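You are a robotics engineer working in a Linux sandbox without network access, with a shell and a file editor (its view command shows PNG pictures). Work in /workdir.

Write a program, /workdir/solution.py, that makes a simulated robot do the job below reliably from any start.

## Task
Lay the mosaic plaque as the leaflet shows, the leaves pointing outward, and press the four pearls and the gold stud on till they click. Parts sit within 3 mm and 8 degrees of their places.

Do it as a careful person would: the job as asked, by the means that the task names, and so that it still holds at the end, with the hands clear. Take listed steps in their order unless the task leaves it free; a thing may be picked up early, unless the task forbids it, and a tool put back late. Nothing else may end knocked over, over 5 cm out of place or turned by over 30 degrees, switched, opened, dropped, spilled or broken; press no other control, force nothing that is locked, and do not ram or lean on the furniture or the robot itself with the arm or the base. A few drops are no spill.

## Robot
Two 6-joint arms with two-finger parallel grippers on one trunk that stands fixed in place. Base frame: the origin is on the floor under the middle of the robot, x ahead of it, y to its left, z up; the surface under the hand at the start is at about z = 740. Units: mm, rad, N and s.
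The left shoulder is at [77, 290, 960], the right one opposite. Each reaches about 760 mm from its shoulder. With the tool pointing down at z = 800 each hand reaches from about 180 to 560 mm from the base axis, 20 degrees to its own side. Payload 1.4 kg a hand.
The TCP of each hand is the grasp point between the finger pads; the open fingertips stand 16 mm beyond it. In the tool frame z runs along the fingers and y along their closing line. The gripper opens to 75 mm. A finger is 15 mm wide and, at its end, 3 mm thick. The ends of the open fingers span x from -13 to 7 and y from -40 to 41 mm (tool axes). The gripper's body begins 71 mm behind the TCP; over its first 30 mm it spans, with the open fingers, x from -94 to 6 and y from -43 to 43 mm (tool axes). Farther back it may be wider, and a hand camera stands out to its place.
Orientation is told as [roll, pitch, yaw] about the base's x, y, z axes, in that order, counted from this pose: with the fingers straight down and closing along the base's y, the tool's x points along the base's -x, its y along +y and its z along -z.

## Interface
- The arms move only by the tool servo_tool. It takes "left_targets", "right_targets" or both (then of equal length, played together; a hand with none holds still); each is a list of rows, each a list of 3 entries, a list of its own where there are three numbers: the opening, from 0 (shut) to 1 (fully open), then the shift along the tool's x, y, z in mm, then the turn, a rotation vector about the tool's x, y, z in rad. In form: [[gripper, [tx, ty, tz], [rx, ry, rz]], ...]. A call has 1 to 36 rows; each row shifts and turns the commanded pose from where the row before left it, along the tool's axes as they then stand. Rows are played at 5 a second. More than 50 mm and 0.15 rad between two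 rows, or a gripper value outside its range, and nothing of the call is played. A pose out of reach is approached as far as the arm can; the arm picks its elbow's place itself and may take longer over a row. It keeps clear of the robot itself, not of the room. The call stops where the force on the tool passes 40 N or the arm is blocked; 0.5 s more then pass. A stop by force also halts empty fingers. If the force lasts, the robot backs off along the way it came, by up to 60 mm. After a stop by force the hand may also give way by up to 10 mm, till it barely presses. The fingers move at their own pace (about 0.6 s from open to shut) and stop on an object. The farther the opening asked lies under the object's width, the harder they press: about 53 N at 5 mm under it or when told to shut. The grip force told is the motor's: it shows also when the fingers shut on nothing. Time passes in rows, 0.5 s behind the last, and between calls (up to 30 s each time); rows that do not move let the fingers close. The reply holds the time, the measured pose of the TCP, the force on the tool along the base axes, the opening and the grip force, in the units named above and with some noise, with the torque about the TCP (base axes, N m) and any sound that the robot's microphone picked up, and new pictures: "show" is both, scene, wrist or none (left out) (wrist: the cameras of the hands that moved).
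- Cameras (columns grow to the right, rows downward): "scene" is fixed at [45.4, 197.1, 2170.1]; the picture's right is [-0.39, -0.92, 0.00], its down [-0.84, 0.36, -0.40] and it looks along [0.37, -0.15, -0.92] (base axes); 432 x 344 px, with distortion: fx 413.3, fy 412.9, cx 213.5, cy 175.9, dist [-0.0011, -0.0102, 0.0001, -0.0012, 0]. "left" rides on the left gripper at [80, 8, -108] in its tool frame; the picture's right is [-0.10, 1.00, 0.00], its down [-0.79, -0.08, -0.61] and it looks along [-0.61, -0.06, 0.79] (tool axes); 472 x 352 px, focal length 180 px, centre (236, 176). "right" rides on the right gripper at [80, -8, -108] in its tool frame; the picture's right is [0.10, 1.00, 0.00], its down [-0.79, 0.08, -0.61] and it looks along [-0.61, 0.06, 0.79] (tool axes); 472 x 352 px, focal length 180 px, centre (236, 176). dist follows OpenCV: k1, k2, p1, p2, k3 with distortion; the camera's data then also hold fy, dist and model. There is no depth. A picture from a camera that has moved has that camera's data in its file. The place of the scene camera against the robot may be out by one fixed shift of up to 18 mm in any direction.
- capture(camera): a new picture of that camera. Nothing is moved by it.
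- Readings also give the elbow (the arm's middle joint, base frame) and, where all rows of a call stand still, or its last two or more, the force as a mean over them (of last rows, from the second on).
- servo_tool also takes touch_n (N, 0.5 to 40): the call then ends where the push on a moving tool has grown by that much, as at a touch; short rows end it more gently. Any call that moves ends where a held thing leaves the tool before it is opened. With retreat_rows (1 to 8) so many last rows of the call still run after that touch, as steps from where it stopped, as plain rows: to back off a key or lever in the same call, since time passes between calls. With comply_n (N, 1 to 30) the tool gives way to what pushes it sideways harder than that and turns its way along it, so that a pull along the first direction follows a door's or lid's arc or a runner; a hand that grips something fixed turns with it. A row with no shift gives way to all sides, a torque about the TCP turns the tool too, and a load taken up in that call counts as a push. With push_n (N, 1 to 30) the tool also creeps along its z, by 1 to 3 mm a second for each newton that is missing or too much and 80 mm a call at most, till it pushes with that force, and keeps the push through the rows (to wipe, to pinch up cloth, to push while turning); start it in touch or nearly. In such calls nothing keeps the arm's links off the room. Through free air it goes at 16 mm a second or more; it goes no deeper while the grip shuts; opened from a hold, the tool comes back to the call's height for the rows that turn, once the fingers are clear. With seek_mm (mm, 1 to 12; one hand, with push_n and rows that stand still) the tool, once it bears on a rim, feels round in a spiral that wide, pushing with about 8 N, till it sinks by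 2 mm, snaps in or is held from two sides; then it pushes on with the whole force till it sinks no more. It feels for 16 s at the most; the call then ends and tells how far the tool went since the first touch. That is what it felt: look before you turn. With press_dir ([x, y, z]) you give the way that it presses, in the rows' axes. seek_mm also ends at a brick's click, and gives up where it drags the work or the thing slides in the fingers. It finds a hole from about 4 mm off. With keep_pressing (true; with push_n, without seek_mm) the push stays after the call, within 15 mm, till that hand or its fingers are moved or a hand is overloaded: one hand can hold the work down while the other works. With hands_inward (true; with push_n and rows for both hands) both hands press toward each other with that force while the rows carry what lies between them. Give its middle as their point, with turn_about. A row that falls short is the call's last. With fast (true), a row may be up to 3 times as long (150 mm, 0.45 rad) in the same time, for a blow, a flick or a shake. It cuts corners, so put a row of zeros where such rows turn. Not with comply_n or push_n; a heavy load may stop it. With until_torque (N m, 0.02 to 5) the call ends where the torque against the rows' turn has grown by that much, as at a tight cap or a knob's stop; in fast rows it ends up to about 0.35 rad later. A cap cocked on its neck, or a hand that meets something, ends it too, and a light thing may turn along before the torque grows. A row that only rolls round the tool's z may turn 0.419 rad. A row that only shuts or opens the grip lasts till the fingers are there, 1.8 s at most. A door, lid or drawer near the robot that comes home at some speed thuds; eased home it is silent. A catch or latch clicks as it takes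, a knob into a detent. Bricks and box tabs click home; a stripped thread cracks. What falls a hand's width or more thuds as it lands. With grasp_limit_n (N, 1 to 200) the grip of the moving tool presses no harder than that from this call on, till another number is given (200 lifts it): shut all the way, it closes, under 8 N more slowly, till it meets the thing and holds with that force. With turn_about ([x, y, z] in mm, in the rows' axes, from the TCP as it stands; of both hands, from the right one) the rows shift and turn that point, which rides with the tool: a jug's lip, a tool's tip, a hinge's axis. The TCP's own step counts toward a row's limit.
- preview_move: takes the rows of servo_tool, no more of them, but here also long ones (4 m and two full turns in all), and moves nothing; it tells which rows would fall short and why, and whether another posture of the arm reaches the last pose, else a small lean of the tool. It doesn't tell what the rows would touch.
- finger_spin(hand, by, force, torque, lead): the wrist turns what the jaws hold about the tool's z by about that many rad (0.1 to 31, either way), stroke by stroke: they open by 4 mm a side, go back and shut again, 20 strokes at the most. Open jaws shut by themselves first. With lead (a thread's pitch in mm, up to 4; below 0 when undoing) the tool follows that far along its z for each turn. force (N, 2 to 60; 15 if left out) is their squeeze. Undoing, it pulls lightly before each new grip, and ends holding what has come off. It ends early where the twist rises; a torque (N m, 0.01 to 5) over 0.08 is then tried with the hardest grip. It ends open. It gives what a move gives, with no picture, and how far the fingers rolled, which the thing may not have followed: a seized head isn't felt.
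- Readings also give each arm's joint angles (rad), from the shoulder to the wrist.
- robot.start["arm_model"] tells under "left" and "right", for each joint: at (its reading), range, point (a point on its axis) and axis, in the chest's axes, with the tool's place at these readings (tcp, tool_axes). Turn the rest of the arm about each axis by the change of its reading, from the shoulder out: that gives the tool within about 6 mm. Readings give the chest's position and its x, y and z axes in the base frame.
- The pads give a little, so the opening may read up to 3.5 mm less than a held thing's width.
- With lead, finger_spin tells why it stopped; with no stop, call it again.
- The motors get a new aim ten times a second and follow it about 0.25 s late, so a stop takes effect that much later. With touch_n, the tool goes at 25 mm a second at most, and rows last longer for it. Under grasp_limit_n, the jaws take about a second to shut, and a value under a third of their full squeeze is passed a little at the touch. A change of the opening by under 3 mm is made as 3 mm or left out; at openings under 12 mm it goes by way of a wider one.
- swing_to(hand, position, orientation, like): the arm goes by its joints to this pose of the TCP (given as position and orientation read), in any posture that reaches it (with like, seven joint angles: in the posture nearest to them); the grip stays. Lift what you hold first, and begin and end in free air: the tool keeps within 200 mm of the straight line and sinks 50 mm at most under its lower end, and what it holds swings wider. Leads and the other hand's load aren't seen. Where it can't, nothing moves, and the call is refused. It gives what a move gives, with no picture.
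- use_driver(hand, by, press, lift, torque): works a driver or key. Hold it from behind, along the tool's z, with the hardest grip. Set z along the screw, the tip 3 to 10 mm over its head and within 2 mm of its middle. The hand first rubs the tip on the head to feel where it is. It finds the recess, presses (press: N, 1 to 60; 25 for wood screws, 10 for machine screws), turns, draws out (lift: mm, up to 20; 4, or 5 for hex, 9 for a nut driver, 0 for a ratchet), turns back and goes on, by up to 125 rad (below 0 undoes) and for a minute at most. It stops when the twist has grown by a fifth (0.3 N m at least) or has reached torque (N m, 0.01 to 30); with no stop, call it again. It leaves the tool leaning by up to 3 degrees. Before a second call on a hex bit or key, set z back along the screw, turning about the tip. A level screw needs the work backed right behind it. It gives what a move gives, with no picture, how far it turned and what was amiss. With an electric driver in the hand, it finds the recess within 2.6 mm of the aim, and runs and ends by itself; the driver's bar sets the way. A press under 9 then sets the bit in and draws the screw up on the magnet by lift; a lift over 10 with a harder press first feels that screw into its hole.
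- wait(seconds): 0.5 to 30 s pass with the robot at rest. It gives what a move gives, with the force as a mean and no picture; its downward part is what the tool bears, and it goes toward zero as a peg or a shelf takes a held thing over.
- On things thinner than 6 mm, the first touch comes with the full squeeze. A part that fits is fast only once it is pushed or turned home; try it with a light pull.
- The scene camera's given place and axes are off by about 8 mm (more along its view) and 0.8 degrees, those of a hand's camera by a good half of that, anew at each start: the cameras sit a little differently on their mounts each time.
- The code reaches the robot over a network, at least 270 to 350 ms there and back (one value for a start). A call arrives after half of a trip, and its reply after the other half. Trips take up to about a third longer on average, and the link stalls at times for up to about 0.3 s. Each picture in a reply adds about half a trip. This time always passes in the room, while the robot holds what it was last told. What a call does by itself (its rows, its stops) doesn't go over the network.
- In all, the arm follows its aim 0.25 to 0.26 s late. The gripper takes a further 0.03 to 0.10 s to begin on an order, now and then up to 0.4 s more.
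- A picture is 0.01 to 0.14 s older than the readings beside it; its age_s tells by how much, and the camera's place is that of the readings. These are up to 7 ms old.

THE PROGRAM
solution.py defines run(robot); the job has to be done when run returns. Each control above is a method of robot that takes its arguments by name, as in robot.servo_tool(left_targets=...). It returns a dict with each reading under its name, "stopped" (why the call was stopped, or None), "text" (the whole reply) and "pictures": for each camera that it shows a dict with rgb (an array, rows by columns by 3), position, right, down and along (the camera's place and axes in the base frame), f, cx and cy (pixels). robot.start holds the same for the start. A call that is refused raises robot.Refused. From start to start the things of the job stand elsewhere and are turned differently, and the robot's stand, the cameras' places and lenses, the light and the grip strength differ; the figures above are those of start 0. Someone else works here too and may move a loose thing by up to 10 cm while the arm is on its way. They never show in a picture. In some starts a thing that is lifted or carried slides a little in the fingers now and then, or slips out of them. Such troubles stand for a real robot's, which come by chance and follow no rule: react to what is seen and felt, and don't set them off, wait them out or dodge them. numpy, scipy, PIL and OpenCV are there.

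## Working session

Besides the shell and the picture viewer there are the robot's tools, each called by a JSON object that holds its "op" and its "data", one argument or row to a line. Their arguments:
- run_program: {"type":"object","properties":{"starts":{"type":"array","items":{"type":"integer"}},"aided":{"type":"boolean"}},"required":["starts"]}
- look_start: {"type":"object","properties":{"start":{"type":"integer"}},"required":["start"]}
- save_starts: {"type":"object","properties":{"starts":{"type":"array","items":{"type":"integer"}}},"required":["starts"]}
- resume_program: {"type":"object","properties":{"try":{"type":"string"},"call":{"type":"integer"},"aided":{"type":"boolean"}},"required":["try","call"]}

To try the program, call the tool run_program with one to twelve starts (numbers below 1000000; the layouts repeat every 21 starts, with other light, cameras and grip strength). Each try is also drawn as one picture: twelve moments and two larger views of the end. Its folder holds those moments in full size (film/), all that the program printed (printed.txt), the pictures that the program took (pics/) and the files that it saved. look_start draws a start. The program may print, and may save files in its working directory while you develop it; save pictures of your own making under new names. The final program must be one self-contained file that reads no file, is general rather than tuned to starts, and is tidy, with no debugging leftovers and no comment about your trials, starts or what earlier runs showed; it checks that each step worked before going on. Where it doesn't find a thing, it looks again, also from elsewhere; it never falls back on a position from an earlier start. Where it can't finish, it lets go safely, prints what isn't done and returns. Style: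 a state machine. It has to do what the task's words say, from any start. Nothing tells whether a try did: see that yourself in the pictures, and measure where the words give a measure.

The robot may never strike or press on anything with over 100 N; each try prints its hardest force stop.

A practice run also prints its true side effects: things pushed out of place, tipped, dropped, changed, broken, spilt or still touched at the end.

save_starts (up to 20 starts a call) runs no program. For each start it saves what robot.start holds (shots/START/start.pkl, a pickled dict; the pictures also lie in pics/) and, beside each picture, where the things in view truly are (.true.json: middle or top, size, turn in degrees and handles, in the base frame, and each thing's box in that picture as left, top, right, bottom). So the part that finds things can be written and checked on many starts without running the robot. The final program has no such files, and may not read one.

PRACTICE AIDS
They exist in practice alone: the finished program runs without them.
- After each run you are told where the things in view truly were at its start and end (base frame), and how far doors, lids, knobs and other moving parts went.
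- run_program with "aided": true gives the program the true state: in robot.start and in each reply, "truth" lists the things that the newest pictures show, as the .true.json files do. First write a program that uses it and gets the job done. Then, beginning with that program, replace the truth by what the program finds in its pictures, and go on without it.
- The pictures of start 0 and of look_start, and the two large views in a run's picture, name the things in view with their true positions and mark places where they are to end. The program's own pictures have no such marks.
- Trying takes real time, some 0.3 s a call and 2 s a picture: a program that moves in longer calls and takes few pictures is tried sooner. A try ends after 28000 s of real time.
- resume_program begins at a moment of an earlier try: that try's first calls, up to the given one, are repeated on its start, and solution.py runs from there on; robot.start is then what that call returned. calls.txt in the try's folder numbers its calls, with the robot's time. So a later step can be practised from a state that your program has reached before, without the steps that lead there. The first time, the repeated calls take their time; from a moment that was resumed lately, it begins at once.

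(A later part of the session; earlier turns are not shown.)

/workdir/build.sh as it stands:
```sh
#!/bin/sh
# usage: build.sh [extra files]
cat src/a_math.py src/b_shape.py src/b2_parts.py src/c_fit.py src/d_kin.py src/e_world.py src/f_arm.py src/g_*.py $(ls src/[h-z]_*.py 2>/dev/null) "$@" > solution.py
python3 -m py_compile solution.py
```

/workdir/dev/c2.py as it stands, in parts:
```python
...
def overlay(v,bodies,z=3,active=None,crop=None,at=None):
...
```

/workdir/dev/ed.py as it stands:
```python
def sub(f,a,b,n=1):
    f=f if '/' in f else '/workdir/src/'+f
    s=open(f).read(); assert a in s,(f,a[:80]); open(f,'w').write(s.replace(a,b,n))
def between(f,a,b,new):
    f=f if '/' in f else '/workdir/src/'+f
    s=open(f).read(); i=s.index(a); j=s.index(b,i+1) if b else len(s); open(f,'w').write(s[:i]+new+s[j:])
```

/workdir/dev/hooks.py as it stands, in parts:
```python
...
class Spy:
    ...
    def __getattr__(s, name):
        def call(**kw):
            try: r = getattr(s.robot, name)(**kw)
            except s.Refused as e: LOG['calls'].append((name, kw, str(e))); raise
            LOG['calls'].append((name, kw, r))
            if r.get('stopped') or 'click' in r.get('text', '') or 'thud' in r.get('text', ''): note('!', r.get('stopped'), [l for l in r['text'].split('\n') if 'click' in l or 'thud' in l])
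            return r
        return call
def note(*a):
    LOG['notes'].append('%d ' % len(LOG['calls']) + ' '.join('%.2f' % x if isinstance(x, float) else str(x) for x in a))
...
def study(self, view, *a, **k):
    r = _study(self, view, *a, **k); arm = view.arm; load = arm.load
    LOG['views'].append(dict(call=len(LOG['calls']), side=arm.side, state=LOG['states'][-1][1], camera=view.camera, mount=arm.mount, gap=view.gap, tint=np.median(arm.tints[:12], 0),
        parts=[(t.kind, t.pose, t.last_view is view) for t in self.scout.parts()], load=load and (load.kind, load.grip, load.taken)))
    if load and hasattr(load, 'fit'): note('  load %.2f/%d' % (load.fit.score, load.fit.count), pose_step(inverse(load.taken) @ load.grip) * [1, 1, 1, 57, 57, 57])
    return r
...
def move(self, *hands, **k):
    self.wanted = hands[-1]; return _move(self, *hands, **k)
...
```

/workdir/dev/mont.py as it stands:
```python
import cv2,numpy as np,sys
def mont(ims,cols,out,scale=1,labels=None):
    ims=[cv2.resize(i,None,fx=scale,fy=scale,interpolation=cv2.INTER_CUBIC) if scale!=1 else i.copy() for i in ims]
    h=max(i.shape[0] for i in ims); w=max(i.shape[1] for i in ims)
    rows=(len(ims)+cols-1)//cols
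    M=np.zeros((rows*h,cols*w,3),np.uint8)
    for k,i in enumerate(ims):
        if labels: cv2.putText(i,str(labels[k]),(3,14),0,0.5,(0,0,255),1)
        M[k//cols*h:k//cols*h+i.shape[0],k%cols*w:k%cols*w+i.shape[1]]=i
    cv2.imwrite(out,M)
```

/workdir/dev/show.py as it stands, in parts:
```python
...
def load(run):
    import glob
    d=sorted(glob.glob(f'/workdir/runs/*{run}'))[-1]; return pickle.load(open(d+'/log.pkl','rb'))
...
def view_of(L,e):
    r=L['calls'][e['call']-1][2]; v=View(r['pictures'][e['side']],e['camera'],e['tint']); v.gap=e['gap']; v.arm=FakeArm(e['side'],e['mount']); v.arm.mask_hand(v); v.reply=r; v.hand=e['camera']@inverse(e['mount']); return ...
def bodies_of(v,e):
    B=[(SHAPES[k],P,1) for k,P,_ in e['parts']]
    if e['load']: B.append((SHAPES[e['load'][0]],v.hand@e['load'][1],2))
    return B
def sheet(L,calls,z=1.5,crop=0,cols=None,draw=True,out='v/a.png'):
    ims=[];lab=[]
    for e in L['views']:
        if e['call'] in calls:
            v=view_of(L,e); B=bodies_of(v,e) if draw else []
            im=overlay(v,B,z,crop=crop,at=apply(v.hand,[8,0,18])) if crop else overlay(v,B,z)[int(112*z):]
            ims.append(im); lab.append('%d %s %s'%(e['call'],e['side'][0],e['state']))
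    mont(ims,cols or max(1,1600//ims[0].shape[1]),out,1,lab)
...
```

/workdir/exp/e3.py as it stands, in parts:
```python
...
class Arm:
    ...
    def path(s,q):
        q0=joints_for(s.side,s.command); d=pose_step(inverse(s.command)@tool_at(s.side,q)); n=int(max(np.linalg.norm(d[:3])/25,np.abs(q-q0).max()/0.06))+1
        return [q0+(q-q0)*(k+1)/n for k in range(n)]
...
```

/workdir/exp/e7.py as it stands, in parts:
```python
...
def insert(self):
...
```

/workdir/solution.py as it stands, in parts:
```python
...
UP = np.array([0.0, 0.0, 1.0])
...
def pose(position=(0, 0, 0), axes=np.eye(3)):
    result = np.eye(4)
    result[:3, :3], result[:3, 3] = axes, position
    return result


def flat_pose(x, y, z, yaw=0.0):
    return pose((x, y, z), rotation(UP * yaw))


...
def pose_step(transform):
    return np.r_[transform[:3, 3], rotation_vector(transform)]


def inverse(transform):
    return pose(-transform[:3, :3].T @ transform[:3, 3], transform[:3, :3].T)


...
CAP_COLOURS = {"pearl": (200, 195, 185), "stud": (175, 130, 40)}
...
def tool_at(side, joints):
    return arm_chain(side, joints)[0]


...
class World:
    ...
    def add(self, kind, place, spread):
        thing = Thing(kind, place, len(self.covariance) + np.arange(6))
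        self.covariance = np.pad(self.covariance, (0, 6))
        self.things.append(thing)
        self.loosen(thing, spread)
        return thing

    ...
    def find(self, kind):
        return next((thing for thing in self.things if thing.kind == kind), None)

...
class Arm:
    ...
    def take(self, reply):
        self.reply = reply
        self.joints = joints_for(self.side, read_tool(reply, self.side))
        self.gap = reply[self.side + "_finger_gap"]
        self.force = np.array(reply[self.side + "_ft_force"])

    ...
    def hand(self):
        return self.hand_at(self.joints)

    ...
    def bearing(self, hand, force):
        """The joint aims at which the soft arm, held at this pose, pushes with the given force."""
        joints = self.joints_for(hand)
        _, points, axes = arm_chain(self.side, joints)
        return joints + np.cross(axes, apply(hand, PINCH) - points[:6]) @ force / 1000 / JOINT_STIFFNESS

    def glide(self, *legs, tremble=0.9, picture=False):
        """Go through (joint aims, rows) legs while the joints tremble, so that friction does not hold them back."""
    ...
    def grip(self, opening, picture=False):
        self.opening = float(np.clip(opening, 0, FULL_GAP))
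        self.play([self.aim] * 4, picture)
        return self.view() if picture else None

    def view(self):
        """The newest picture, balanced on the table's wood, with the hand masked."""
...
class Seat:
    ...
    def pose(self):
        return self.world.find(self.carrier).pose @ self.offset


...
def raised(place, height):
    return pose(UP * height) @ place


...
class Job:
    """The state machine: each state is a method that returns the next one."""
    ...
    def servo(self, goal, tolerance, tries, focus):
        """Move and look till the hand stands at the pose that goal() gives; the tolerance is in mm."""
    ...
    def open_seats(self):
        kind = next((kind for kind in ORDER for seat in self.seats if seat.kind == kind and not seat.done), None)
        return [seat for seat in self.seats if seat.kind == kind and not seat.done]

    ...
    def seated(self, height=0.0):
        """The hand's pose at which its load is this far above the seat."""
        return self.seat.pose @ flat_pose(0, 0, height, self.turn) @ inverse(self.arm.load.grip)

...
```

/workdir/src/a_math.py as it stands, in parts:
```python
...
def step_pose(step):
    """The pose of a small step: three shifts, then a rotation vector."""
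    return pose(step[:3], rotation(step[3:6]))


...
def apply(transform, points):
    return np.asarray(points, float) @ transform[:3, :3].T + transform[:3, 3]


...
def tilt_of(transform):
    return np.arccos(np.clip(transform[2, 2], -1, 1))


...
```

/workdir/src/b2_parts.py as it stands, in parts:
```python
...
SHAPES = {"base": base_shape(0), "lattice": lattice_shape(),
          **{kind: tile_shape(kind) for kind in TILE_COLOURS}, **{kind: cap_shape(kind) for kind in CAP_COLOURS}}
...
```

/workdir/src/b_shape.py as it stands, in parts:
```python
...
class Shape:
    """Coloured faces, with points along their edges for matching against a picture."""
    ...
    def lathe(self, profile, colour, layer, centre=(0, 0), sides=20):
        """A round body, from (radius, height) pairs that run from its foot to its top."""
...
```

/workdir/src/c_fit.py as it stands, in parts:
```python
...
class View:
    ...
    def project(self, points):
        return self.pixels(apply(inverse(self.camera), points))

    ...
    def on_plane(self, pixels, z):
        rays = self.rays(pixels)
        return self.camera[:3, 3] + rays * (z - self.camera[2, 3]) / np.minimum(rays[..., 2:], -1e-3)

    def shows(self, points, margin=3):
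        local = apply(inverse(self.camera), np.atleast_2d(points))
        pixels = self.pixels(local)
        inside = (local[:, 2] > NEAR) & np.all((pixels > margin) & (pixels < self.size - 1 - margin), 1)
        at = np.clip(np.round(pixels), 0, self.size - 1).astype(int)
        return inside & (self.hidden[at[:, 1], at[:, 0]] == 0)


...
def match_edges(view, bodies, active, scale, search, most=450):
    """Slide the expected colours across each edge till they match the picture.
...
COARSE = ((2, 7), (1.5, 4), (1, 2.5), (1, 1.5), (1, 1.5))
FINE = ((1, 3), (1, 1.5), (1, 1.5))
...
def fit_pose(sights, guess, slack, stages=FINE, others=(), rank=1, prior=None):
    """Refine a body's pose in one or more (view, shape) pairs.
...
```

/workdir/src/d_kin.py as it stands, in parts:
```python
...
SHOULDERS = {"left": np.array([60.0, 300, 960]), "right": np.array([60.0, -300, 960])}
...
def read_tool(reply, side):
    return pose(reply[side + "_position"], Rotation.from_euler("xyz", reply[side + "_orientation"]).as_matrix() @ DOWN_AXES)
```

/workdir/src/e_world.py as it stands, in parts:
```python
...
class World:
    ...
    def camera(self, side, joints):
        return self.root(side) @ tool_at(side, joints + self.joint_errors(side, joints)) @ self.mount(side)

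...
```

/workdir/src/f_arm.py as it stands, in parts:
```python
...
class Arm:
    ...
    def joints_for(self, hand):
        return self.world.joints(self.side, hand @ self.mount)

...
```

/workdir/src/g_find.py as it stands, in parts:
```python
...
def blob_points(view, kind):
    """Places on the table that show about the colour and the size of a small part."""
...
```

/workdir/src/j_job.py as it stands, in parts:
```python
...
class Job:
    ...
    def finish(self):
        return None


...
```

```bash
cd /workdir && cat runs/015_start0/notes.txt | cut -c1-260; echo; grep -v "  load" runs/015_start2/notes.txt | cut -c1-160
```

```text
0 > calibrate r None t=0
24 > choose r None t=128
25 > approach l lattice t=55
26 > grasp l lattice t=139
29   load 0.92/413 [-0.18  0.18  0.48  0.06  0.1   0.02]
29 > carry l lattice t=148
30   load 0.82/370 [-0.19  0.18  0.47  0.05  0.1   0.01]
30 > insert l lattice t=155
31   load 0.81/363 [-0.2   0.17  0.48  0.05  0.11  0.  ]
32   load 0.78/351 [-0.2   0.17  0.45  0.06  0.11  0.01]
33   load 0.81/364 [-0.2   0.17  0.49  0.04  0.09  0.01]
34   load 0.80/359 [-0.19  0.19  0.48  0.05  0.1   0.04]
34 hover False [-1.58 -1.05 16.99  0.01  0.24  0.05] True
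35   load 0.78/351 [-0.19  0.19  0.45  0.08  0.13  0.04]
35 down [ 0.46 -0.26  5.43 -0.09  0.15 -0.03] [-1.7  0.   2.1]
37 lattice [ 0.41 -0.1   0.31 -0.13 -0.04 -0.02]
37 > choose l lattice t=180
37 > approach l pearl t=180
38 > grasp l pearl t=186
42   load 1.00/23 [ 0.5  -0.06 -0.   -0.02 -0.05 -0.58]
42 > carry l pearl t=199
43   load 0.42/10 [ 0.5  -0.06 -0.   -0.02 -0.05 -0.58]
43 > insert l pearl t=204
44   load 0.30/8 [ 0.5  -0.06 -0.   -0.02 -0.05 -0.58]
45   load 0.50/12 [ 0.5  -0.06 -0.   -0.02 -0.05 -0.58]
46   load 0.31/8 [ 0.5  -0.06 -0.   -0.02 -0.05 -0.58]
46 hover True [ 0.05 -0.1  12.56 -0.06 -0.05 -0.13] [0.  0.8 0.1]
47   load 0.78/18 [ 0.57 -0.02  0.13 -0.01  0.28 -0.  ]
47 down [-0.95  0.38  7.19 -0.14  0.35  0.52] [-2.3 -0.6  3.5]
48 press 6 [-0.92 -0.36  6.87 -0.07  0.4   0.23] [-0.2  0.3 10.1] lbow: [130.1, -330.9, 1217.9]
left joints allow a turn about the tool's z of: [2.094, -2.094]
chest position: [-0.0, -0.0, 960.1]
chest axes: [[1.0, 0.0, 0.0002], [0.0, 1.0, 0.0], [-0.0002, 0.0, 1.0]]
49 press 12 [-1.41  0.05  6.48 -0.1   0.06  0.23] [ 2.1 -1.  16.4] 
50 press 18 [-1.87  0.04  6.14 -0.06  0.51  0.23] [-0.5 -0.5 23.2] 
51 press 24 [-7.46 -0.12 -1.82 -0.08  1.65  0.35] [ 0.3 -0.8 27.9] 
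52   load 0.58/14 [ 0.51 -0.09 -0.06 -0.11 -0.63  0.29]
52 relaxed [-4.58  0.29 -0.62 -0.24  0.2   0.45] [-2.6  0.2  0.3]
54 > choose l pearl t=238
54 > approach l pearl t=238
55 > grasp l pearl t=244
58   load 1.00/25 [ 0.77  0.19  0.38  0.04  0.42 -0.21]
58 > carry l pearl t=253
59   load 0.73/19 [ 0.2   0.28  0.19 -0.02  0.24 -0.08]
59 > insert l pearl t=262
60   load 0.72/18 [ 0.52  0.23  0.04 -0.05  1.9  -0.51]
61   load 0.72/18 [ 0.48  0.13  0.04 -0.38  2.38  0.  ]
62   load 0.80/20 [ 0.58  0.14 -0.03 -0.34  1.98 -0.01]
63   load 0.75/18 [ 0.61  0.26  0.01  0.02  1.93 -0.81]
63 hover False [-0.15 -0.24  9.9   0.37  0.09 -0.91] [ 9.1 -7.2 -1.4]
64   load 0.79/22 [ 0.75  0.29 -0.14 -0.53  2.4   0.24]
64 down [ 0.09 -0.95  7.1  -0.53  0.26  0.77] [-2.3  1.7  3. ]
65 press 6 [-0.59 -1.66  6.46 -0.22 -0.12  0.04] [0.9 0.1 9.6] elbow: [129.1, -331.1, 1217.9]
left joints allow a turn about the tool's z of: [1.92, -2.269]
chest position: [-0.0, -0.0, 960.1]
chest axes: [[1.0, 0.0, 0.0002], [0.0, 1.0, 0.0], [-0.0002, 0.0, 1.0]]
66 press 12 [-1.34 -1.18  6.   -0.1   0.3   0.1 ] [-2.1  1.  16. ] 
67 press 18 [-2.11 -1.29  5.01  0.05  0.54 -0.07] [-3.2  2.9 24.6] 
68 ! stopped in row 9 (left hand): the arm was blocked; the commanded pose is now the measured one []
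68 TROUBLE the left arm stopped: stopped in row 9 (left hand): the arm was blocked; the commanded pose is now the measured one
68 > recover l pearl t=292

0 > calibrate r None t=0
24 > choose r None t=130
25 > approach l lattice t=56
26 > grasp l lattice t=140
29 > carry l lattice t=150
30 > insert l lattice t=158
31 hover True [ 0.22  0.55 16.79  0.03 -0.05 -0.23] True
32 down [-0.39 -0.19  5.15  0.22 -0.2  -0.01] [-1.5  0.   1.4]
34 lattice [-0.28 -0.22  0.87  0.18 -0.16  0.03]
34 > choose l lattice t=171
34 > approach l pearl t=171
35 > grasp l pearl t=178
38 > carry l pearl t=187
39 > insert l pearl t=195
41 hover True [-0.56  0.26 11.92  0.13 -0.03 -0.02] [ 2.9 -1.4 -0.1]
42 down [-0.01  0.29  1.41 -0.04 -0.06 -0.01] [-0.6  0.6  2.2]
43 press 6 [-0.24 -0.19  0.21 -0.04 -0.06 -0.07] [ 1.7 -1.8  7.7] t_elbow: [117.9, -327.1, 1220.1]
left joints allow a turn about the tool's z of: [2.094, -1.92]
chest position: [0.1, 0.3, 960.1]
chest axes: [[1.0, 0.0, 0.0001], [0.0, 1.0, 0.0], [-0.0001, 0.0, 1.0]]
44 press 12 [-0.48 -0.36 -2.29 -0.23  0.41 -0.06] [-3.2  1.3 13.7] 
45 press 18 [-0.95 -0.73 -3.68 -0.14  0.5   0.01] [ 0.3  0.5 20.6] 
46 press 24 [-3.65 -1.17 -6.66 -0.38  1.07  0.01] [-1.6  0.8 27.7] 
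47 relaxed [-0.47  0.05  0.23 -0.51  0.45  0.46] [-4.1  1.7 -0.3]
49 > choose l pearl t=227
49 > approach l pearl t=227
50 > grasp l pearl t=234
54 > carry l pearl t=247
55 > insert l pearl t=252
58 hover True [ 0.88  0.32 11.85  0.19 -0.12  0.24] [ 1.1  0.5 -0.9]
59 down [-0.36 -0.78  7.06 -0.14  0.04 -0.11] [1.8 0.1 4.4]
60 press 6 [-0.41 -0.37  6.16 -0.14  0.04  0.01] [ 0.2 -0.1  9.2] [117.9, -327.1, 1220.1]
left joints allow a turn about the tool's z of: [2.094, -2.094]
chest position: [-0.0, 0.2, 960.1]
chest axes: [[1.0, 0.0, 0.0002], [0.0, 1.0, 0.0001], [-0.0002, -0.0001, 1.0]]
61 press 12 [-0.9  -0.99  5.07 -0.13 -0.02 -0.11] [ 1.   0.4 17.5] 
62 press 18 [-0.77 -0.23 -2.7  -0.05  0.17  0.02] [-1.7  0.3 21.2] 
63 press 24 [-3.79 -1.65 -5.19 -0.27  0.7  -0.1 ] [ 1.5  0.8 28.6] 
64 relaxed [ 0.45 -0.01  1.55  0.13 -0.19 -0.11] [-6.2  1.1 -0.5]
66 > choose l pearl t=286
66 > approach l pearl t=286
67 > grasp l pearl t=291
72 > carry l pearl t=308
73 > insert l pearl t=316
75 hover True [ 0.14  0.24 12.03 -0.08 -0.44  0.  ] [-0.1 -1.1 -0.4]
76 down [-1.78  0.63  6.32 -0.1   0.19  0.01] [ 0.9 -0.8  3.6]
77 press 6 [-1.77  0.29  5.62 -0.07  0.08 -0.1 ] [ 2.6 -0.8  9.9] _elbow: [117.9, -327.1, 1220.1]
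left joints allow a turn about the tool's z of: [2.094, -2.094]
chest position: [0.1, 0.3, 960.1]
chest axes: [[1.0, 0.0, 0.0001], [0.0, 1.0, 0.0], [-0.0001, 0.0, 1.0]]
78 press 12 [-1.98  0.13  4.83 -0.1   0.48  0.02] [ 0.4  0.4 16.9] 
79 press 18 [-2.31  0.28  3.74 -0.11  0.24  0.01] [ 0.2  0.5 23.1] 
80 press 24 [-4.71 -1.12  1.68 -0.22  1.08  0.14] [ 1.8 -0.3 29. ] 
81 relaxed [-1.95  0.54  5.93  0.13  0.17 -0.01] [-1.1  0.2  3.7]
83 > choose l pearl t=347
83 > approach l pearl t=347
85 > choose l pearl t=357
85 > approach l pearl t=357
87 > choose l pearl t=371
87 > search l pearl t=371
```

```bash
cd /workdir && python3 - <<'EOF'
import sys; sys.path.insert(0,'dev')
from show import *
L=load('015_start2')
print(L['calls'][43][2]['text']); print(L['calls'][43][2].keys())
for i in range(41,82):
    r=L['calls'][i][2]; ex=[l for l in r['text'].split('\n') if not l.startswith(('left','right','chest','t:'))]
    if i in (42,43,44,45,46,60,61,62,63,64): print(i+1,ex,r['left_finger_gap'],r['left_finger_force'])
sheet(L,[36,37,41,42,47,49,58,59,64,66,81,83],4,400,cols=4)
EOF
```

```text
t: 212.7
left_position: [502.1, 69.6, 778.5]
left_orientation: [-0.016, -0.134, -0.38]
left_ft_force: [-3.2, 1.3, 13.7]
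left_moment: [0.05, -0.12, 0.02]
left_finger_gap: 14.7
left_finger_force: 60.1
left_joint angles: [0.471, 1.152, 0.0, 0.838, 1.016, 1.569, 0.091]
left_elbow: [293.0, 181.1, 1066.9]
right_position: [303.2, -435.7, 924.8]
right_orientation: [-0.035, -0.019, -0.018]
right_ft_force: [0.0, 0.5, -0.3]
right_moment: [0.06, -0.03, -0.03]
right_finger_gap: 75.0
right_finger_force: 0.1
right_joint angles: [-0.429, 0.168, 0.0, 1.861, 1.08, 1.595, -0.414]
right_elbow: [117.9, -327.1, 1220.1]
left joints allow a turn about the tool's z of: [2.094, -1.92]
chest position: [-0.0, 0.3, 960.1]
chest axes: [[1.0, 0.0, 0.0002], [0.0, 1.0, 0.0], [-0.0002, 0.0, 1.0]]
heard: snap
dict_keys(['stopped', 'text', 't', 'left_position', 'left_orientation', 'left_ft_force', 'left_moment', 'left_finger_gap', 'left_finger_force', 'left_joint angles', 'left_elbow', 'right_position', 'right_orientation', 'right_ft_force', 'right_moment', 'right_finger_gap', 'right_finger_force', 'right_joint angles', 'right_elbow', "left joints allow a turn about the tool's z of", 'chest position', 'chest axes', 'heard', 'pictures'])
43 [] 14.7 59.7
44 ['heard: snap'] 14.7 60.1
45 [] 14.7 60.2
46 [] 14.7 59.9
47 [] 14.7 59.9
61 [] 14.5 60.1
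62 ['heard: snap'] 14.5 60.3
63 [] 14.5 60.0
64 ['heard: pop'] 14.5 59.9
65 [] 28.3 0.0
```

View /workdir/v/a.png

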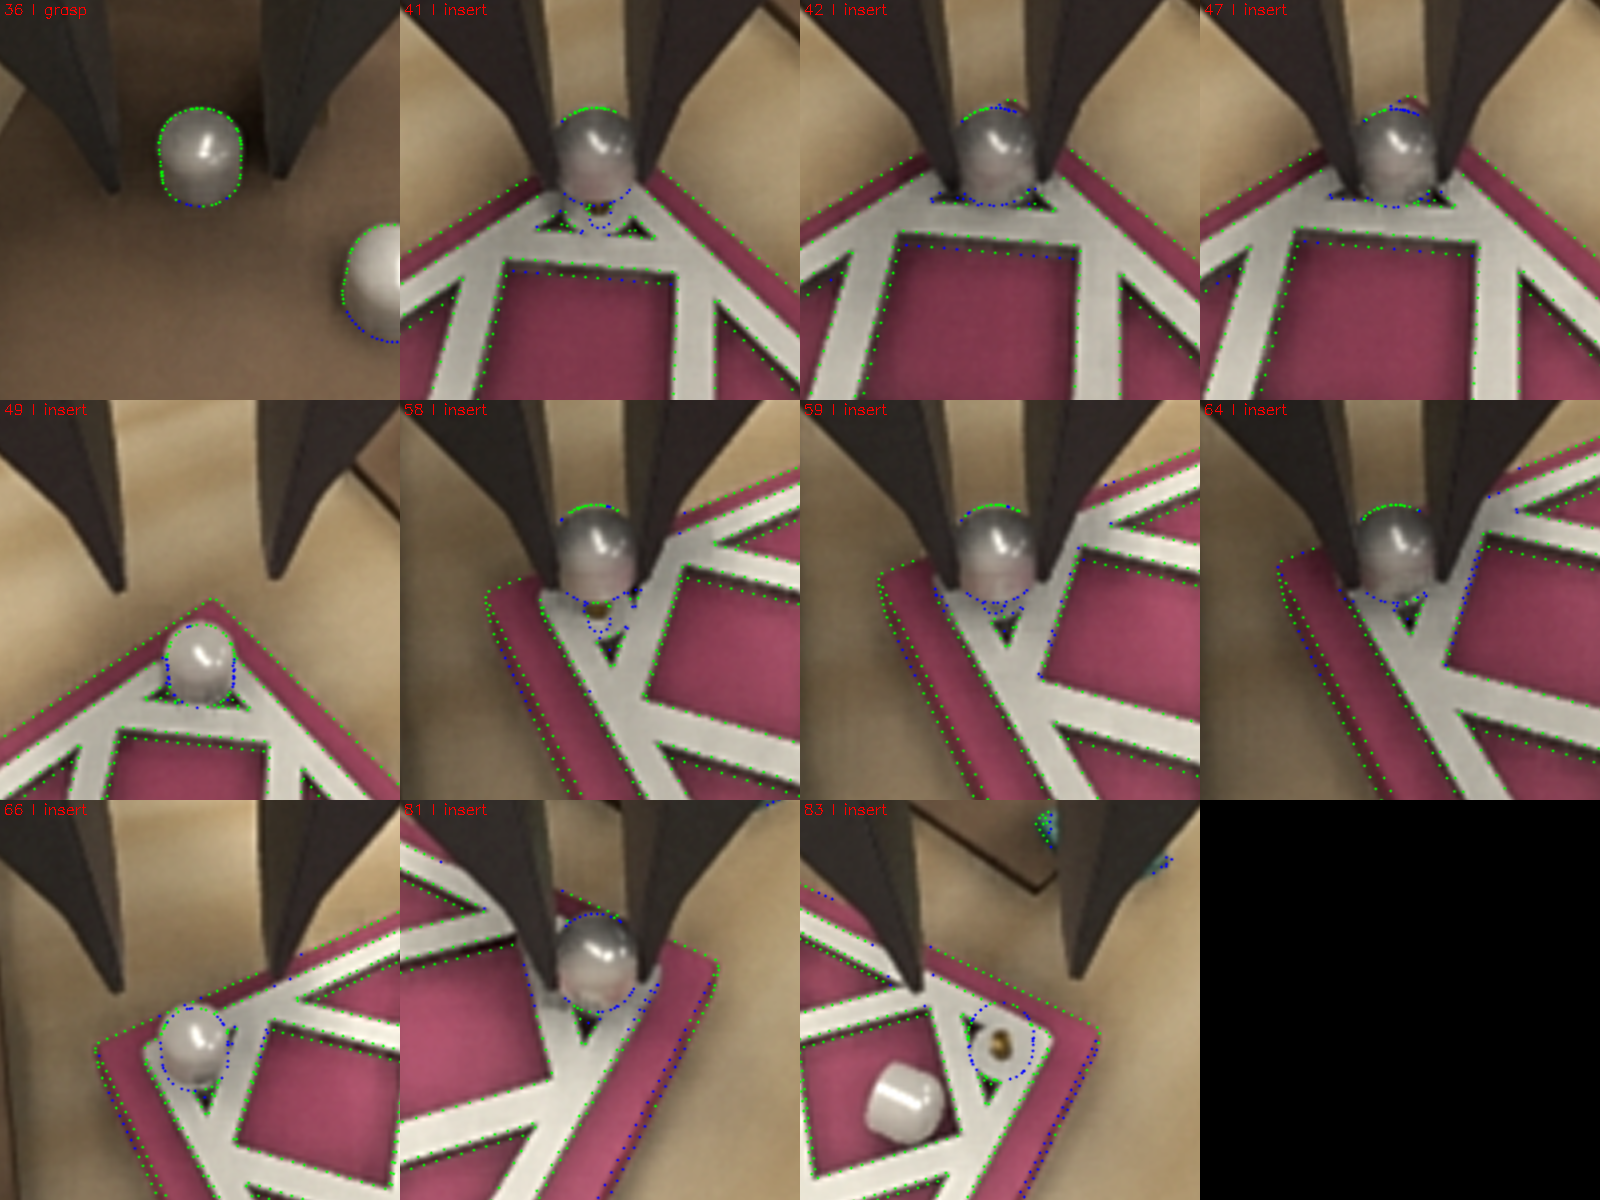

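```bash
cd /workdir && cat > dev/res.py <<'EOF'
# usage: res.py RUN call state expfile...  -> builds solution.py that resumes there
import sys,pickle,glob,base64,subprocess
run,call,state=sys.argv[1],int(sys.argv[2]),sys.argv[3]
d=sorted(glob.glob(f'/workdir/runs/*{run}'))[-1]; L=pickle.load(open(d+'/log.pkl','rb'))
c,n,data=[s for s in L['states'] if s[0]==call and s[1]==state][0]
open('/workdir/exp/_r.py','w').write('\nRESUME=(%r,%r)\n'%(state,base64.b64encode(data).decode()))
subprocess.run(['./build.sh','dev/hooks.py',*sys.argv[4:],'exp/_r.py'],cwd='/workdir'); print(d,len(data))
EOF
cat > dev/p1.py <<'EOF'
from ed import *
sub('/workdir/dev/hooks.py',"""if r.get('stopped') or 'click' in r.get('text', '') or 'thud' in r.get('text', ''): note('!', r.get('stopped'), [l for l in r['text'].split('\\n') if 'click' in l or 'thud' in l])""",
"""extra = [l for l in r['text'].split('\\n') if not l.startswith(('left_', 'right_', 'chest', 't:', 'left joints', 'right joints', 'picture')) and l.strip()]
            if extra: note('!', *extra)""")
EOF
cd dev; python3 p1.py; cd ..; cat > exp/e8.py <<'EOF'

def off(self): return pose_step(inverse(self.seat.pose@flat_pose(0,0,0,self.turn))@self.arm.hand@self.arm.load.grip)*[1,1,1,57,57,57]
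def insert(self):
    arm,seat=self.arm,self.seat; kind=seat.kind; carrier=self.world.find(seat.carrier); cap=kind in CAP_COLOURS
    ok=self.servo(lambda:self.seated(12 if cap else 10),1.2,2,carrier); note('hover',ok,off(self),arm.force)
    self.study(arm.glide((arm.bearing(self.seated(3 if cap else 1),-1*UP),8),picture=True),carrier); note('down',off(self),arm.force)
    d=(-UP@tool_at(arm.side,arm.joints)[:3,:3]).tolist(); t0=arm.reply['t']
    arm.take(arm.robot.servo_tool(**{arm.side+'_targets':[[0,[0,0,0],[0,0,0]]]*3},push_n=16 if cap else 8,seek_mm=4,press_dir=d,show='wrist')); arm.aim=arm.joints
    self.study(arm.view(),carrier); note('seek',off(self),arm.force,arm.reply['t']-t0)
    arm.grip(arm.gap+12); note('open',off(self)); arm.load=None; 
    if kind=='pegged':
        t=self.world.add(kind,seat.pose@flat_pose(0,0,0,self.turn),(.5,.5,.5,.02,.02,.02)); t.placed=True
    else: self.scout.laid.append((kind,carrier,seat.offset@flat_pose(0,0,0,self.turn)))
    self.study(arm.move(raised(arm.hand,40),picture=True)); note('base',self.world.find('base').position)
    seat.filled=seat.done=True
    return self.choose
Job.insert=insert
STOP_AT=lambda J,s: s=='choose' and J.open_seats()[0].kind=='leaf'
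EOF
python3 dev/res.py 015_start0 37 choose exp/e8.py; head -40 runs/015_start0/calls.txt | tail -5
```

```text
/workdir/runs/015_start0 253965
36 176.0 s servo_tool
37 179.5 s servo_tool
38 185.8 s servo_tool
39 189.7 s servo_tool
40 193.4 s servo_tool
```

{"op": "resume_program", "data": {
  "try": "015_start0",
  "call": 37
}}

```text
start 0: the program ran to its end; ended at 369 s after 40 calls; force stops 0; side effects: none; picture: runs/016_start0/film.png
truly, at the start (base frame, mm): plaque base middle [494.0, 46.0, 755.0], turned -89.0 degrees; mosaic lattice middle [595.0, 290.0, 762.0], turned -90.0 degrees; daisy tile middle [419.0, -119.0, 754.0], turned 130.0 degrees; daisy tile middle [461.0, -283.0, 756.0], turned 0.0 degrees; daisy tile middle [704.0, -292.0, 753.0], turned 47.0 degrees; daisy tile middle [593.0, -151.0, 756.0], turned -7.0 degrees; leaf tile middle [286.0, -273.0, 748.0], turned 44.0 degrees; leaf tile middle [527.0, -349.0, 756.0], turned -92.0 degrees; leaf tile middle [593.0, -283.0, 756.0], turned -85.0 degrees; leaf tile middle [659.0, -217.0, 756.0], turned -95.0 degrees; clover tile middle [461.0, -217.0, 756.0], turned -84.0 degrees; clover tile middle [403.0, -364.0, 748.0], turned -62.0 degrees; clover tile middle [693.0, -106.0, 753.0], turned 46.0 degrees; clover tile middle [664.0, -390.0, 755.0], turned 114.0 degrees; pegged tile middle [527.0, -283.0, 760.0], turned -91.0 degrees; corner pearl middle [478.0, 376.0, 755.0], turned 25.0 degrees
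truly, at the end (base frame, mm): plaque base middle [494.0, 46.0, 755.0], turned -89.0 degrees; mosaic lattice middle [494.0, 47.0, 760.0], turned -89.0 degrees; daisy tile middle [419.0, -119.0, 754.0], turned 130.0 degrees; daisy tile middle [461.0, -283.0, 756.0], turned 0.0 degrees; daisy tile middle [704.0, -292.0, 753.0], turned 47.0 degrees; daisy tile middle [593.0, -151.0, 756.0], turned -7.0 degrees; leaf tile middle [286.0, -273.0, 748.0], turned 44.0 degrees; leaf tile middle [527.0, -349.0, 756.0], turned -92.0 degrees; leaf tile middle [593.0, -283.0, 756.0], turned -85.0 degrees; leaf tile middle [659.0, -217.0, 756.0], turned -95.0 degrees; clover tile middle [461.0, -217.0, 756.0], turned -84.0 degrees; clover tile middle [403.0, -364.0, 748.0], turned -62.0 degrees; clover tile middle [693.0, -106.0, 753.0], turned 46.0 degrees; clover tile middle [664.0, -390.0, 755.0], turned 114.0 degrees; pegged tile middle [527.0, -283.0, 760.0], turned -91.0 degrees; corner pearl middle [413.0, -37.0, 771.0], turned -29.0 degrees
calls 40 views 34 cpu 16
```

```bash
cd /workdir && grep -v "  load" runs/016_start0/notes.txt | cut -c1-260
```

```text
0 > choose l lattice t=180
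0 > approach l pearl t=180
1 > grasp l pearl t=185
6 > carry l pearl t=202
7 > insert l pearl t=208
9 hover True [ 0.26  0.39 12.84  0.1   0.04  0.09] [-0.6  0.4  0.4]
10 down [ 0.41  0.4   1.33 -0.16 -0.   -0.06] [-0.8  0.5  0.1]
11 ! the left tool went since the first touch: [0.0, 0.4, -0.2]
11 seek [ 0.7   0.07  0.99 -1.62 -1.14 -0.35] [-6.   3.1 11.6] 18.70
12 open [ 1.45 -1.01  0.17 -2.01 -1.23 -0.41]
13 base [488.72  52.08 758.  ]
13 > choose l pearl t=243
13 > approach l pearl t=243
14 > grasp l pearl t=250
19 > carry l pearl t=266
20 > insert l pearl t=274
22 hover True [ 0.21  0.62 12.24 -0.04  0.26  0.26] [-6.6  7.1 -0.3]
23 down [ 0.86 -0.11  2.02  0.03 -0.07  0.19] [ 1.2  0.3 -0.3]
24 ! the left tool went since the first touch: [-0.5, 0.6, -1.1] heard: snap stopped in row 3 (left hand): it sank and bears again, or is held from two sides; the commanded pose is now the measured one
24 seek [ 0.84  0.22  0.37  0.44 -0.99  0.24] [ 1.3 -0.3  0.6] 7.30
25 open [ 0.73  0.05  0.17  0.44 -0.99  0.24]
26 base [488.91  51.76 758.  ]
26 > choose l pearl t=299
26 > approach l pearl t=299
27 > choose l pearl t=306
27 > approach l pearl t=306
28 > grasp l pearl t=310
33 > carry l pearl t=326
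34 > insert l pearl t=332
36 hover False [-1.35 -0.51  9.26 -0.13  1.18  0.2 ] [-0.6 -0.5  0.3]
37 down [ 0.32 -0.1   1.81  0.16  0.01 -0.19] [ 2.5 -0.7  0.3]
38 ! the left tool went since the first touch: [0.2, 0.3, -0.4]
38 seek [ 0.53  0.1   1.2  -0.24 -4.09  0.22] [-9.4  3.4 12.3] 18.80
39 open [ 2.97  1.15 -2.83  0.11 -5.03  0.26]
40 base [488.98  51.71 758.  ]
40 > choose l pearl t=369
40 > search l pearl t=369
```

```bash
cd /workdir && cat > dev/t30.py <<'EOF'
from show import *
ims=[];lab=[]
def crop(v,p,B=(),z=8,n=260): return overlay(v,list(B),z,crop=n,at=np.array(p))
L=load('015_start2'); e=[e for e in L['views'] if e['call']==83][0]; v=view_of(L,e)
pts=v.on_plane(np.array([[0,0]]),0)
px=v.project(apply(v.hand,[8,0,18]))+np.array([95,-100])/4; ims.append(crop(v,v.on_plane(px,766))); lab.append('lying')
L=load('016_start0')
for e in L['views']:
    if e['call'] in(27,):
        v=view_of(L,e); ims.append(overlay(v,bodies_of(v,e),2,crop=260,at=apply(v.hand,[0,0,50]))); lab.append('27')
for run in ('013_start1','013_start14'):
    L=load(run)
    for e in L['views']:
        if e['state']!='capviews': continue
        v=view_of(L,e)
        if e['side']=='right':
            for p in blob_points(v,'stud'):
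                if np.linalg.norm(p-v.camera[:3,3])<215: ims.append(crop(v,p)); lab.append('%s %d'%(run[-2:],e['call']))
        elif e['call']%2:
            P=[P for k,P,_ in e['parts'] if k=='pearl']; P=min(P,key=lambda P:np.linalg.norm(P[:3,3]-v.camera[:3,3])); ims.append(crop(v,apply(P,[0,0,7]))); lab.append('%s %d'%(run[-2:],e['call']))
mont(ims[:24],6,'v/a.png',1,lab[:24]); print(len(ims))
EOF
cd dev && sed -i "s#^def mont(#import os; os.chdir('/workdir')\ndef mont(#" mont.py && python3 t30.py
```

```text
14
```

View /workdir/v/a.png

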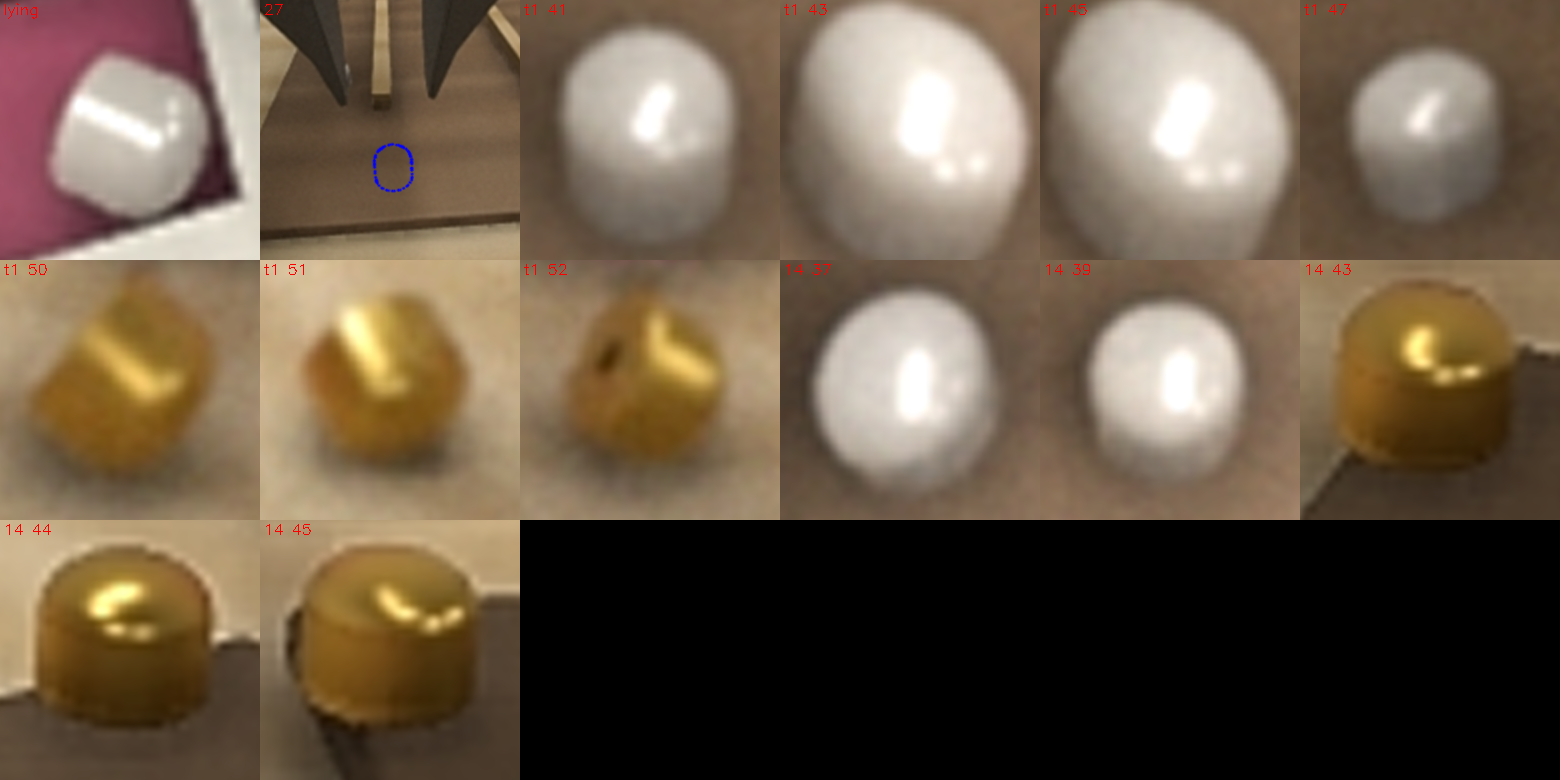

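```bash
cd /workdir && python3 - <<'EOF'
import json,glob
S=set()
for f in glob.glob('shots/*/pics/*.true.json'):
    for t in json.load(open(f))['things']:
        if 'stud' in t['name'] or 'pearl' in t['name']: S.add((t['name'],tuple(t['size']),t['tilt'],tuple(t['foot_top_z']),tuple(t['centre'][:2]) if 'stud' in t['name'] else None))
for s in sorted(S,key=str): print(s)
EOF
cat > dev/t31.py <<'EOF'
from show import *
def shape(kind,R,sh,H,p):
    s=Shape(1.0,.75); a=np.linspace(0,np.pi/2,7)
    s.lathe([(0,0),(R,0)]+[(R*np.cos(x)**p if x<1.57 else 0,sh+(H-sh)*np.sin(x)) for x in a],CAP_COLOURS[kind],9,sides=32); return s.finish()
D={'stud':[],'pearl':[]}
for run in ('013_start1','013_start14','015_start0','015_start2','016_start0'):
    L=load(run)
    for e in L['views']:
        v=view_of(L,e)
        if e['state']=='capviews' and e['side']=='right' and run=='013_start14':
            for p in blob_points(v,'stud'):
                if np.linalg.norm(p-v.camera[:3,3])<215: D['stud'].append((v,pose((*v.on_plane(v.project(p),755)[:2],748))))
        for k,P,f in e['parts']:
            if k=='pearl' and f and tilt_of(P)<.1 and abs(P[2,3]-748)<1 and np.linalg.norm(P[:3,3]-v.camera[:3,3])<150 and v.shows(apply(P,SHAPES[k].edge_points)).all(): D[k].append((v,pose((*P[:2,3],748))))
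from scipy.optimize import minimize
for k,V in D.items():
    V=V[::max(1,len(V)//10)]; print(k,len(V))
    V=[(v,fit_pose([(v,SHAPES[k])],P,(4,4,.1,.005,.005,.005),COARSE).pose) for v,P in V]
    def res(x,p):
        s=shape(k,*x,p); c=[]
        for v,P in V:
            f=fit_pose([(v,s)],P,(4,4,.1,.005,.005,.005),FINE); m=match_edges(v,[(s,f.pose,1)],1,1,2); c.append(np.mean(np.where(m['good'],np.minimum(m['offset']**2,.6),.6)))
        return np.mean(c)
    for p in (1,):
        r=minimize(res,[8,9.5,15],args=(p,),method='Nelder-Mead',options=dict(initial_simplex=[[8,9.5,15],[8.6,9.5,15],[8,11,15],[8,9.5,14]],maxfev=70)); print(p,r.x,r.fun,res([8,9.5,15],1))
EOF
cd dev; python3 t31.py
```

```text
('corner pearl', (16.0, 16.0, 15.0), 0, (748.0, 763.0), None)
stud 3
1 [ 9.44  9.13 15.08] 0.1430170885500279 0.3475811047000758
pearl 14
1 [ 7.95  9.15 13.52] 0.10113027762889484 0.20542425151019442
```

```bash
cd /workdir/dev && python3 - <<'EOF'
s=open('t31.py').read()
s=s.replace("[(R*np.cos(x)**p if x<1.57 else 0,sh+(H-sh)*np.sin(x)) for x in a]","[(R*np.cos(x),sh+(H-sh)*np.sin(x)**(2/p)) for x in a]").replace("for p in (1,):","for p in (1,1.4,2,2.6):").replace("res([8,9.5,15],1)","").replace("[[8,9.5,15],[8.6,9.5,15],[8,11,15],[8,9.5,14]]","np.array([[8,9.5,15],[8.4,9.5,15],[8,11,15],[8,9.5,14]])+[1.5*(k=='stud'),0,0]")
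open('t31.py','w').write(s)
EOF
python3 t31.py
```

```text
stud 3
1 [ 9.73  9.94 15.31] 0.15392923394846944
1.4 [ 9.6   9.98 15.2 ] 0.13758021986454708
2 [ 9.65  8.83 14.93] 0.14693571861439017
2.6 [ 9.72  8.38 14.55] 0.164009148607458
pearl 14
1 [ 7.97  9.86 15.55] 0.10147961359769866
1.4 [ 7.91  9.56 14.81] 0.09835721973684826
2 [ 7.94  9.09 13.75] 0.09926137104661728
2.6 [ 7.99  7.95 13.8 ] 0.11605591998217865
```

```bash
cd /workdir/dev && cat > t32.py <<'EOF'
from show import *
# true command (integrated rows) against the joints at rest
for run in sys.argv[1:]:
    L=load(run); cmd={s:read_tool(L['start'],s) for s in SHOULDERS}; print(run)
    st=[(c,n) for c,n,_ in L['states']]
    for i,(name,kw,r) in enumerate(L['calls']):
        for s in cmd:
            rows=kw.get(s+'_targets')
            if not rows: continue
            for g,t,w in rows: cmd[s]=cmd[s]@step_pose(np.r_[t,w])
            if r['stopped']: cmd[s]=read_tool(r,s)
            q=joints_for(s,read_tool(r,s)); e=(q-joints_for(s,cmd[s]))*1e3; d=(read_tool(r,s)-cmd[s])[:3,3]
            if i>=24 and len(rows)>7: print(i+1,[n for c,n in st if c<=i][-1][:5],len(rows),e.round(0),d.round(1),r[s+'_ft_force'],q[1:3])
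EOF
python3 t32.py 015_start0
```

```text
015_start0
25 choos 16 [  6.  -6.  12. -12.   4.   9.] [ 0.7  2.5 -1.4] [2.0, -1.1, 0.1] [0.22 0.23]
26 appro 26 [-1.  4. -1.  1.  5. -0.] [-0.6  0.4 -2.2] [1.5, 0.8, -0.3] [ 1.05 -0.62]
27 grasp 12 [-1. -3. 13. -9.  4. -3.] [-1.3  0.1 -1.8] [1.0, -0.3, -0.3] [ 1.09 -0.55]
29 grasp 11 [-0.  9. -4.  7.  2. -2.] [-2.3 -0.  -4.2] [1.6, -0.5, -1.1] [ 1.08 -0.59]
30 carry 25 [-2.  4.  2.  4.  5.  1.] [-2.   1.  -2.6] [-2.0, 1.3, 0.0] [ 0.83 -0.13]
31 inser 11 [-3.  2.  3.  6.  2. -0.] [-3.1  0.5 -2.3] [-2.0, 2.0, 0.3] [ 0.85 -0.12]
32 inser 11 [-0.  3.  7.  1.  1.  2.] [-2.6  1.7 -3.3] [-0.3, 0.1, -1.1] [ 0.85 -0.12]
33 inser 11 [-2.  1.  5.  0.  3.  0.] [-2.   0.6 -1.9] [-1.2, 1.3, -0.9] [ 0.85 -0.13]
34 inser 11 [-4.  1.  5.  5.  4. -3.] [-3.5  0.4 -2.3] [-2.7, 1.1, -0.9] [ 0.85 -0.13]
35 inser 13 [-2. -9. -6. 11. -1. -1.] [ 0.3 -1.6  5.1] [-1.7, 0.0, 2.1] [ 0.88 -0.12]
37 inser 13 [-2.  0. -1.  3.  5. -2.] [-0.5  0.1  0.1] [1.5, -1.3, 0.1] [ 0.79 -0.18]
38 appro 23 [-4. -1.  5.  2.  3. -3.] [-1.8 -0.9 -0.2] [0.6, 0.0, -0.2] [ 0.92 -0.37]
39 grasp 12 [-3. -4.  4. -2.  2. -5.] [-0.  -1.   0.9] [1.1, -0.2, 0.1] [ 0.99 -0.33]
40 grasp 11 [ 0. -1. -2.  2.  1. -2.] [0.4 0.  0.8] [-2.2, 0.5, -0.3] [ 0.99 -0.33]
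42 grasp 11 [-5.  2. -0. -0.  1. -2.] [-0.5 -1.8 -0.8] [-1.6, -0.4, -0.6] [ 0.96 -0.35]
43 carry 20 [-2.  1. -1.  5.  3. -2.] [-1.3 -0.   0.1] [0.8, -0.5, -0.3] [ 0.85 -0.26]
44 inser 11 [-2.  2. -2.  1.  1. -2.] [-0.3 -0.8 -0.2] [-0.4, 0.5, 0.1] [ 0.88 -0.24]
45 inser 11 [-3.  1. -7.  8.  3. -8.] [-0.2 -1.1  1.3] [-0.7, 1.1, -1.1] [ 0.88 -0.24]
46 inser 11 [-3. -2. -1.  3.  1. -4.] [-0.6 -1.1  1.2] [0.0, 0.8, 0.1] [ 0.87 -0.23]
47 inser 13 [ -1. -25.  -2.  18.   1.  -3.] [ 0.6 -0.6 10.5] [-2.3, -0.6, 3.5] [ 0.88 -0.22]
48 inser 9 [ -3. -45. -30.  56.  -0.  -8.] [ 4.4 -3.7 25.1] [-0.2, 0.3, 10.1] [ 0.88 -0.22]
49 inser 9 [ -2. -88. -30.  67.  -0.  -7.] [10.4 -6.1 41.3] [2.1, -1.0, 16.4] [ 0.87 -0.2 ]
50 inser 9 [  -2. -116.  -56.  102.    0.   -6.] [17.2 -9.3 57.6] [-0.5, -0.5, 23.2] [ 0.88 -0.21]
51 inser 9 [  -2. -137.  -59.  120.   -2.   -8.] [ 20.1 -11.2  66. ] [0.3, -0.8, 27.9] [ 0.9 -0.2]
52 inser 9 [-2.  3. -3. 18. -1. -5.] [-3.9  0.4  0.7] [-2.6, 0.2, 0.3] [ 0.89 -0.21]
54 inser 12 [-1. -0.  3. -3. -0. -3.] [-0.5 -0.4 -0.6] [-1.2, 0.1, 0.1] [ 0.83 -0.25]
55 appro 22 [-3. -4.  1.  4.  1. -1.] [-0.5 -1.2  1.4] [-1.6, -0.6, 0.0] [ 0.71 -0.01]
56 grasp 12 [-5. -5.  4.  2.  3. -5.] [-0.9 -1.9  1. ] [-5.1, -0.4, 1.9] [0.79 0.04]
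58 grasp 11 [-1. -3.  8. -5. -2. -1.] [-0.9 -0.9 -0.4] [0.9, -0.1, -0.3] [0.75 0.02]
59 carry 33 [ -2.   8. -17.  12.   4.   0.] [ 0.6 -1.2  0.7] [-0.3, -0.7, -0.3] [ 0.94 -0.44]
60 inser 11 [ -4.   6. -12.   9.   5.  -3.] [-0.2 -1.3  0.2] [1.2, -0.4, 0.0] [ 0.97 -0.42]
61 inser 11 [-2. -1.  5. -1.  1. -1.] [-1.3  0.1 -0.6] [0.1, -0.9, -0.2] [ 0.93 -0.33]
62 inser 11 [-2. -1.  2.  0.  5. -3.] [-0.7  0.2  0.1] [-0.3, -0.2, 0.1] [ 0.92 -0.33]
63 inser 11 [-4.  4.  1. -1.  5. -2.] [-1.1 -0.3 -2. ] [9.1, -7.2, -1.4] [ 0.93 -0.34]
64 inser 13 [ -2. -23.  -2.   1.   5.   0.] [ 3.2 -3.4 11.4] [-2.3, 1.7, 3.0] [ 0.93 -0.33]
65 inser 9 [ -4. -58. -20.   8.  -1.  -6.] [ 10.3 -12.9  31.2] [0.9, 0.1, 9.6] [ 0.92 -0.31]
66 inser 9 [ -4. -98. -52.  13.   1.  -6.] [ 24.3 -25.6  55.3] [-2.1, 1.0, 16.0] [ 0.93 -0.32]
67 inser 9 [  -5. -140.  -76.   11.    2.   -4.] [ 38.7 -39.4  77.3] [-3.2, 2.9, 24.6] [ 0.93 -0.32]
68 inser 9 [0. 0. 0. 0. 0. 0.] [0. 0. 0.] [1.5, -2.9, 1.7] [ 0.93 -0.32]
```

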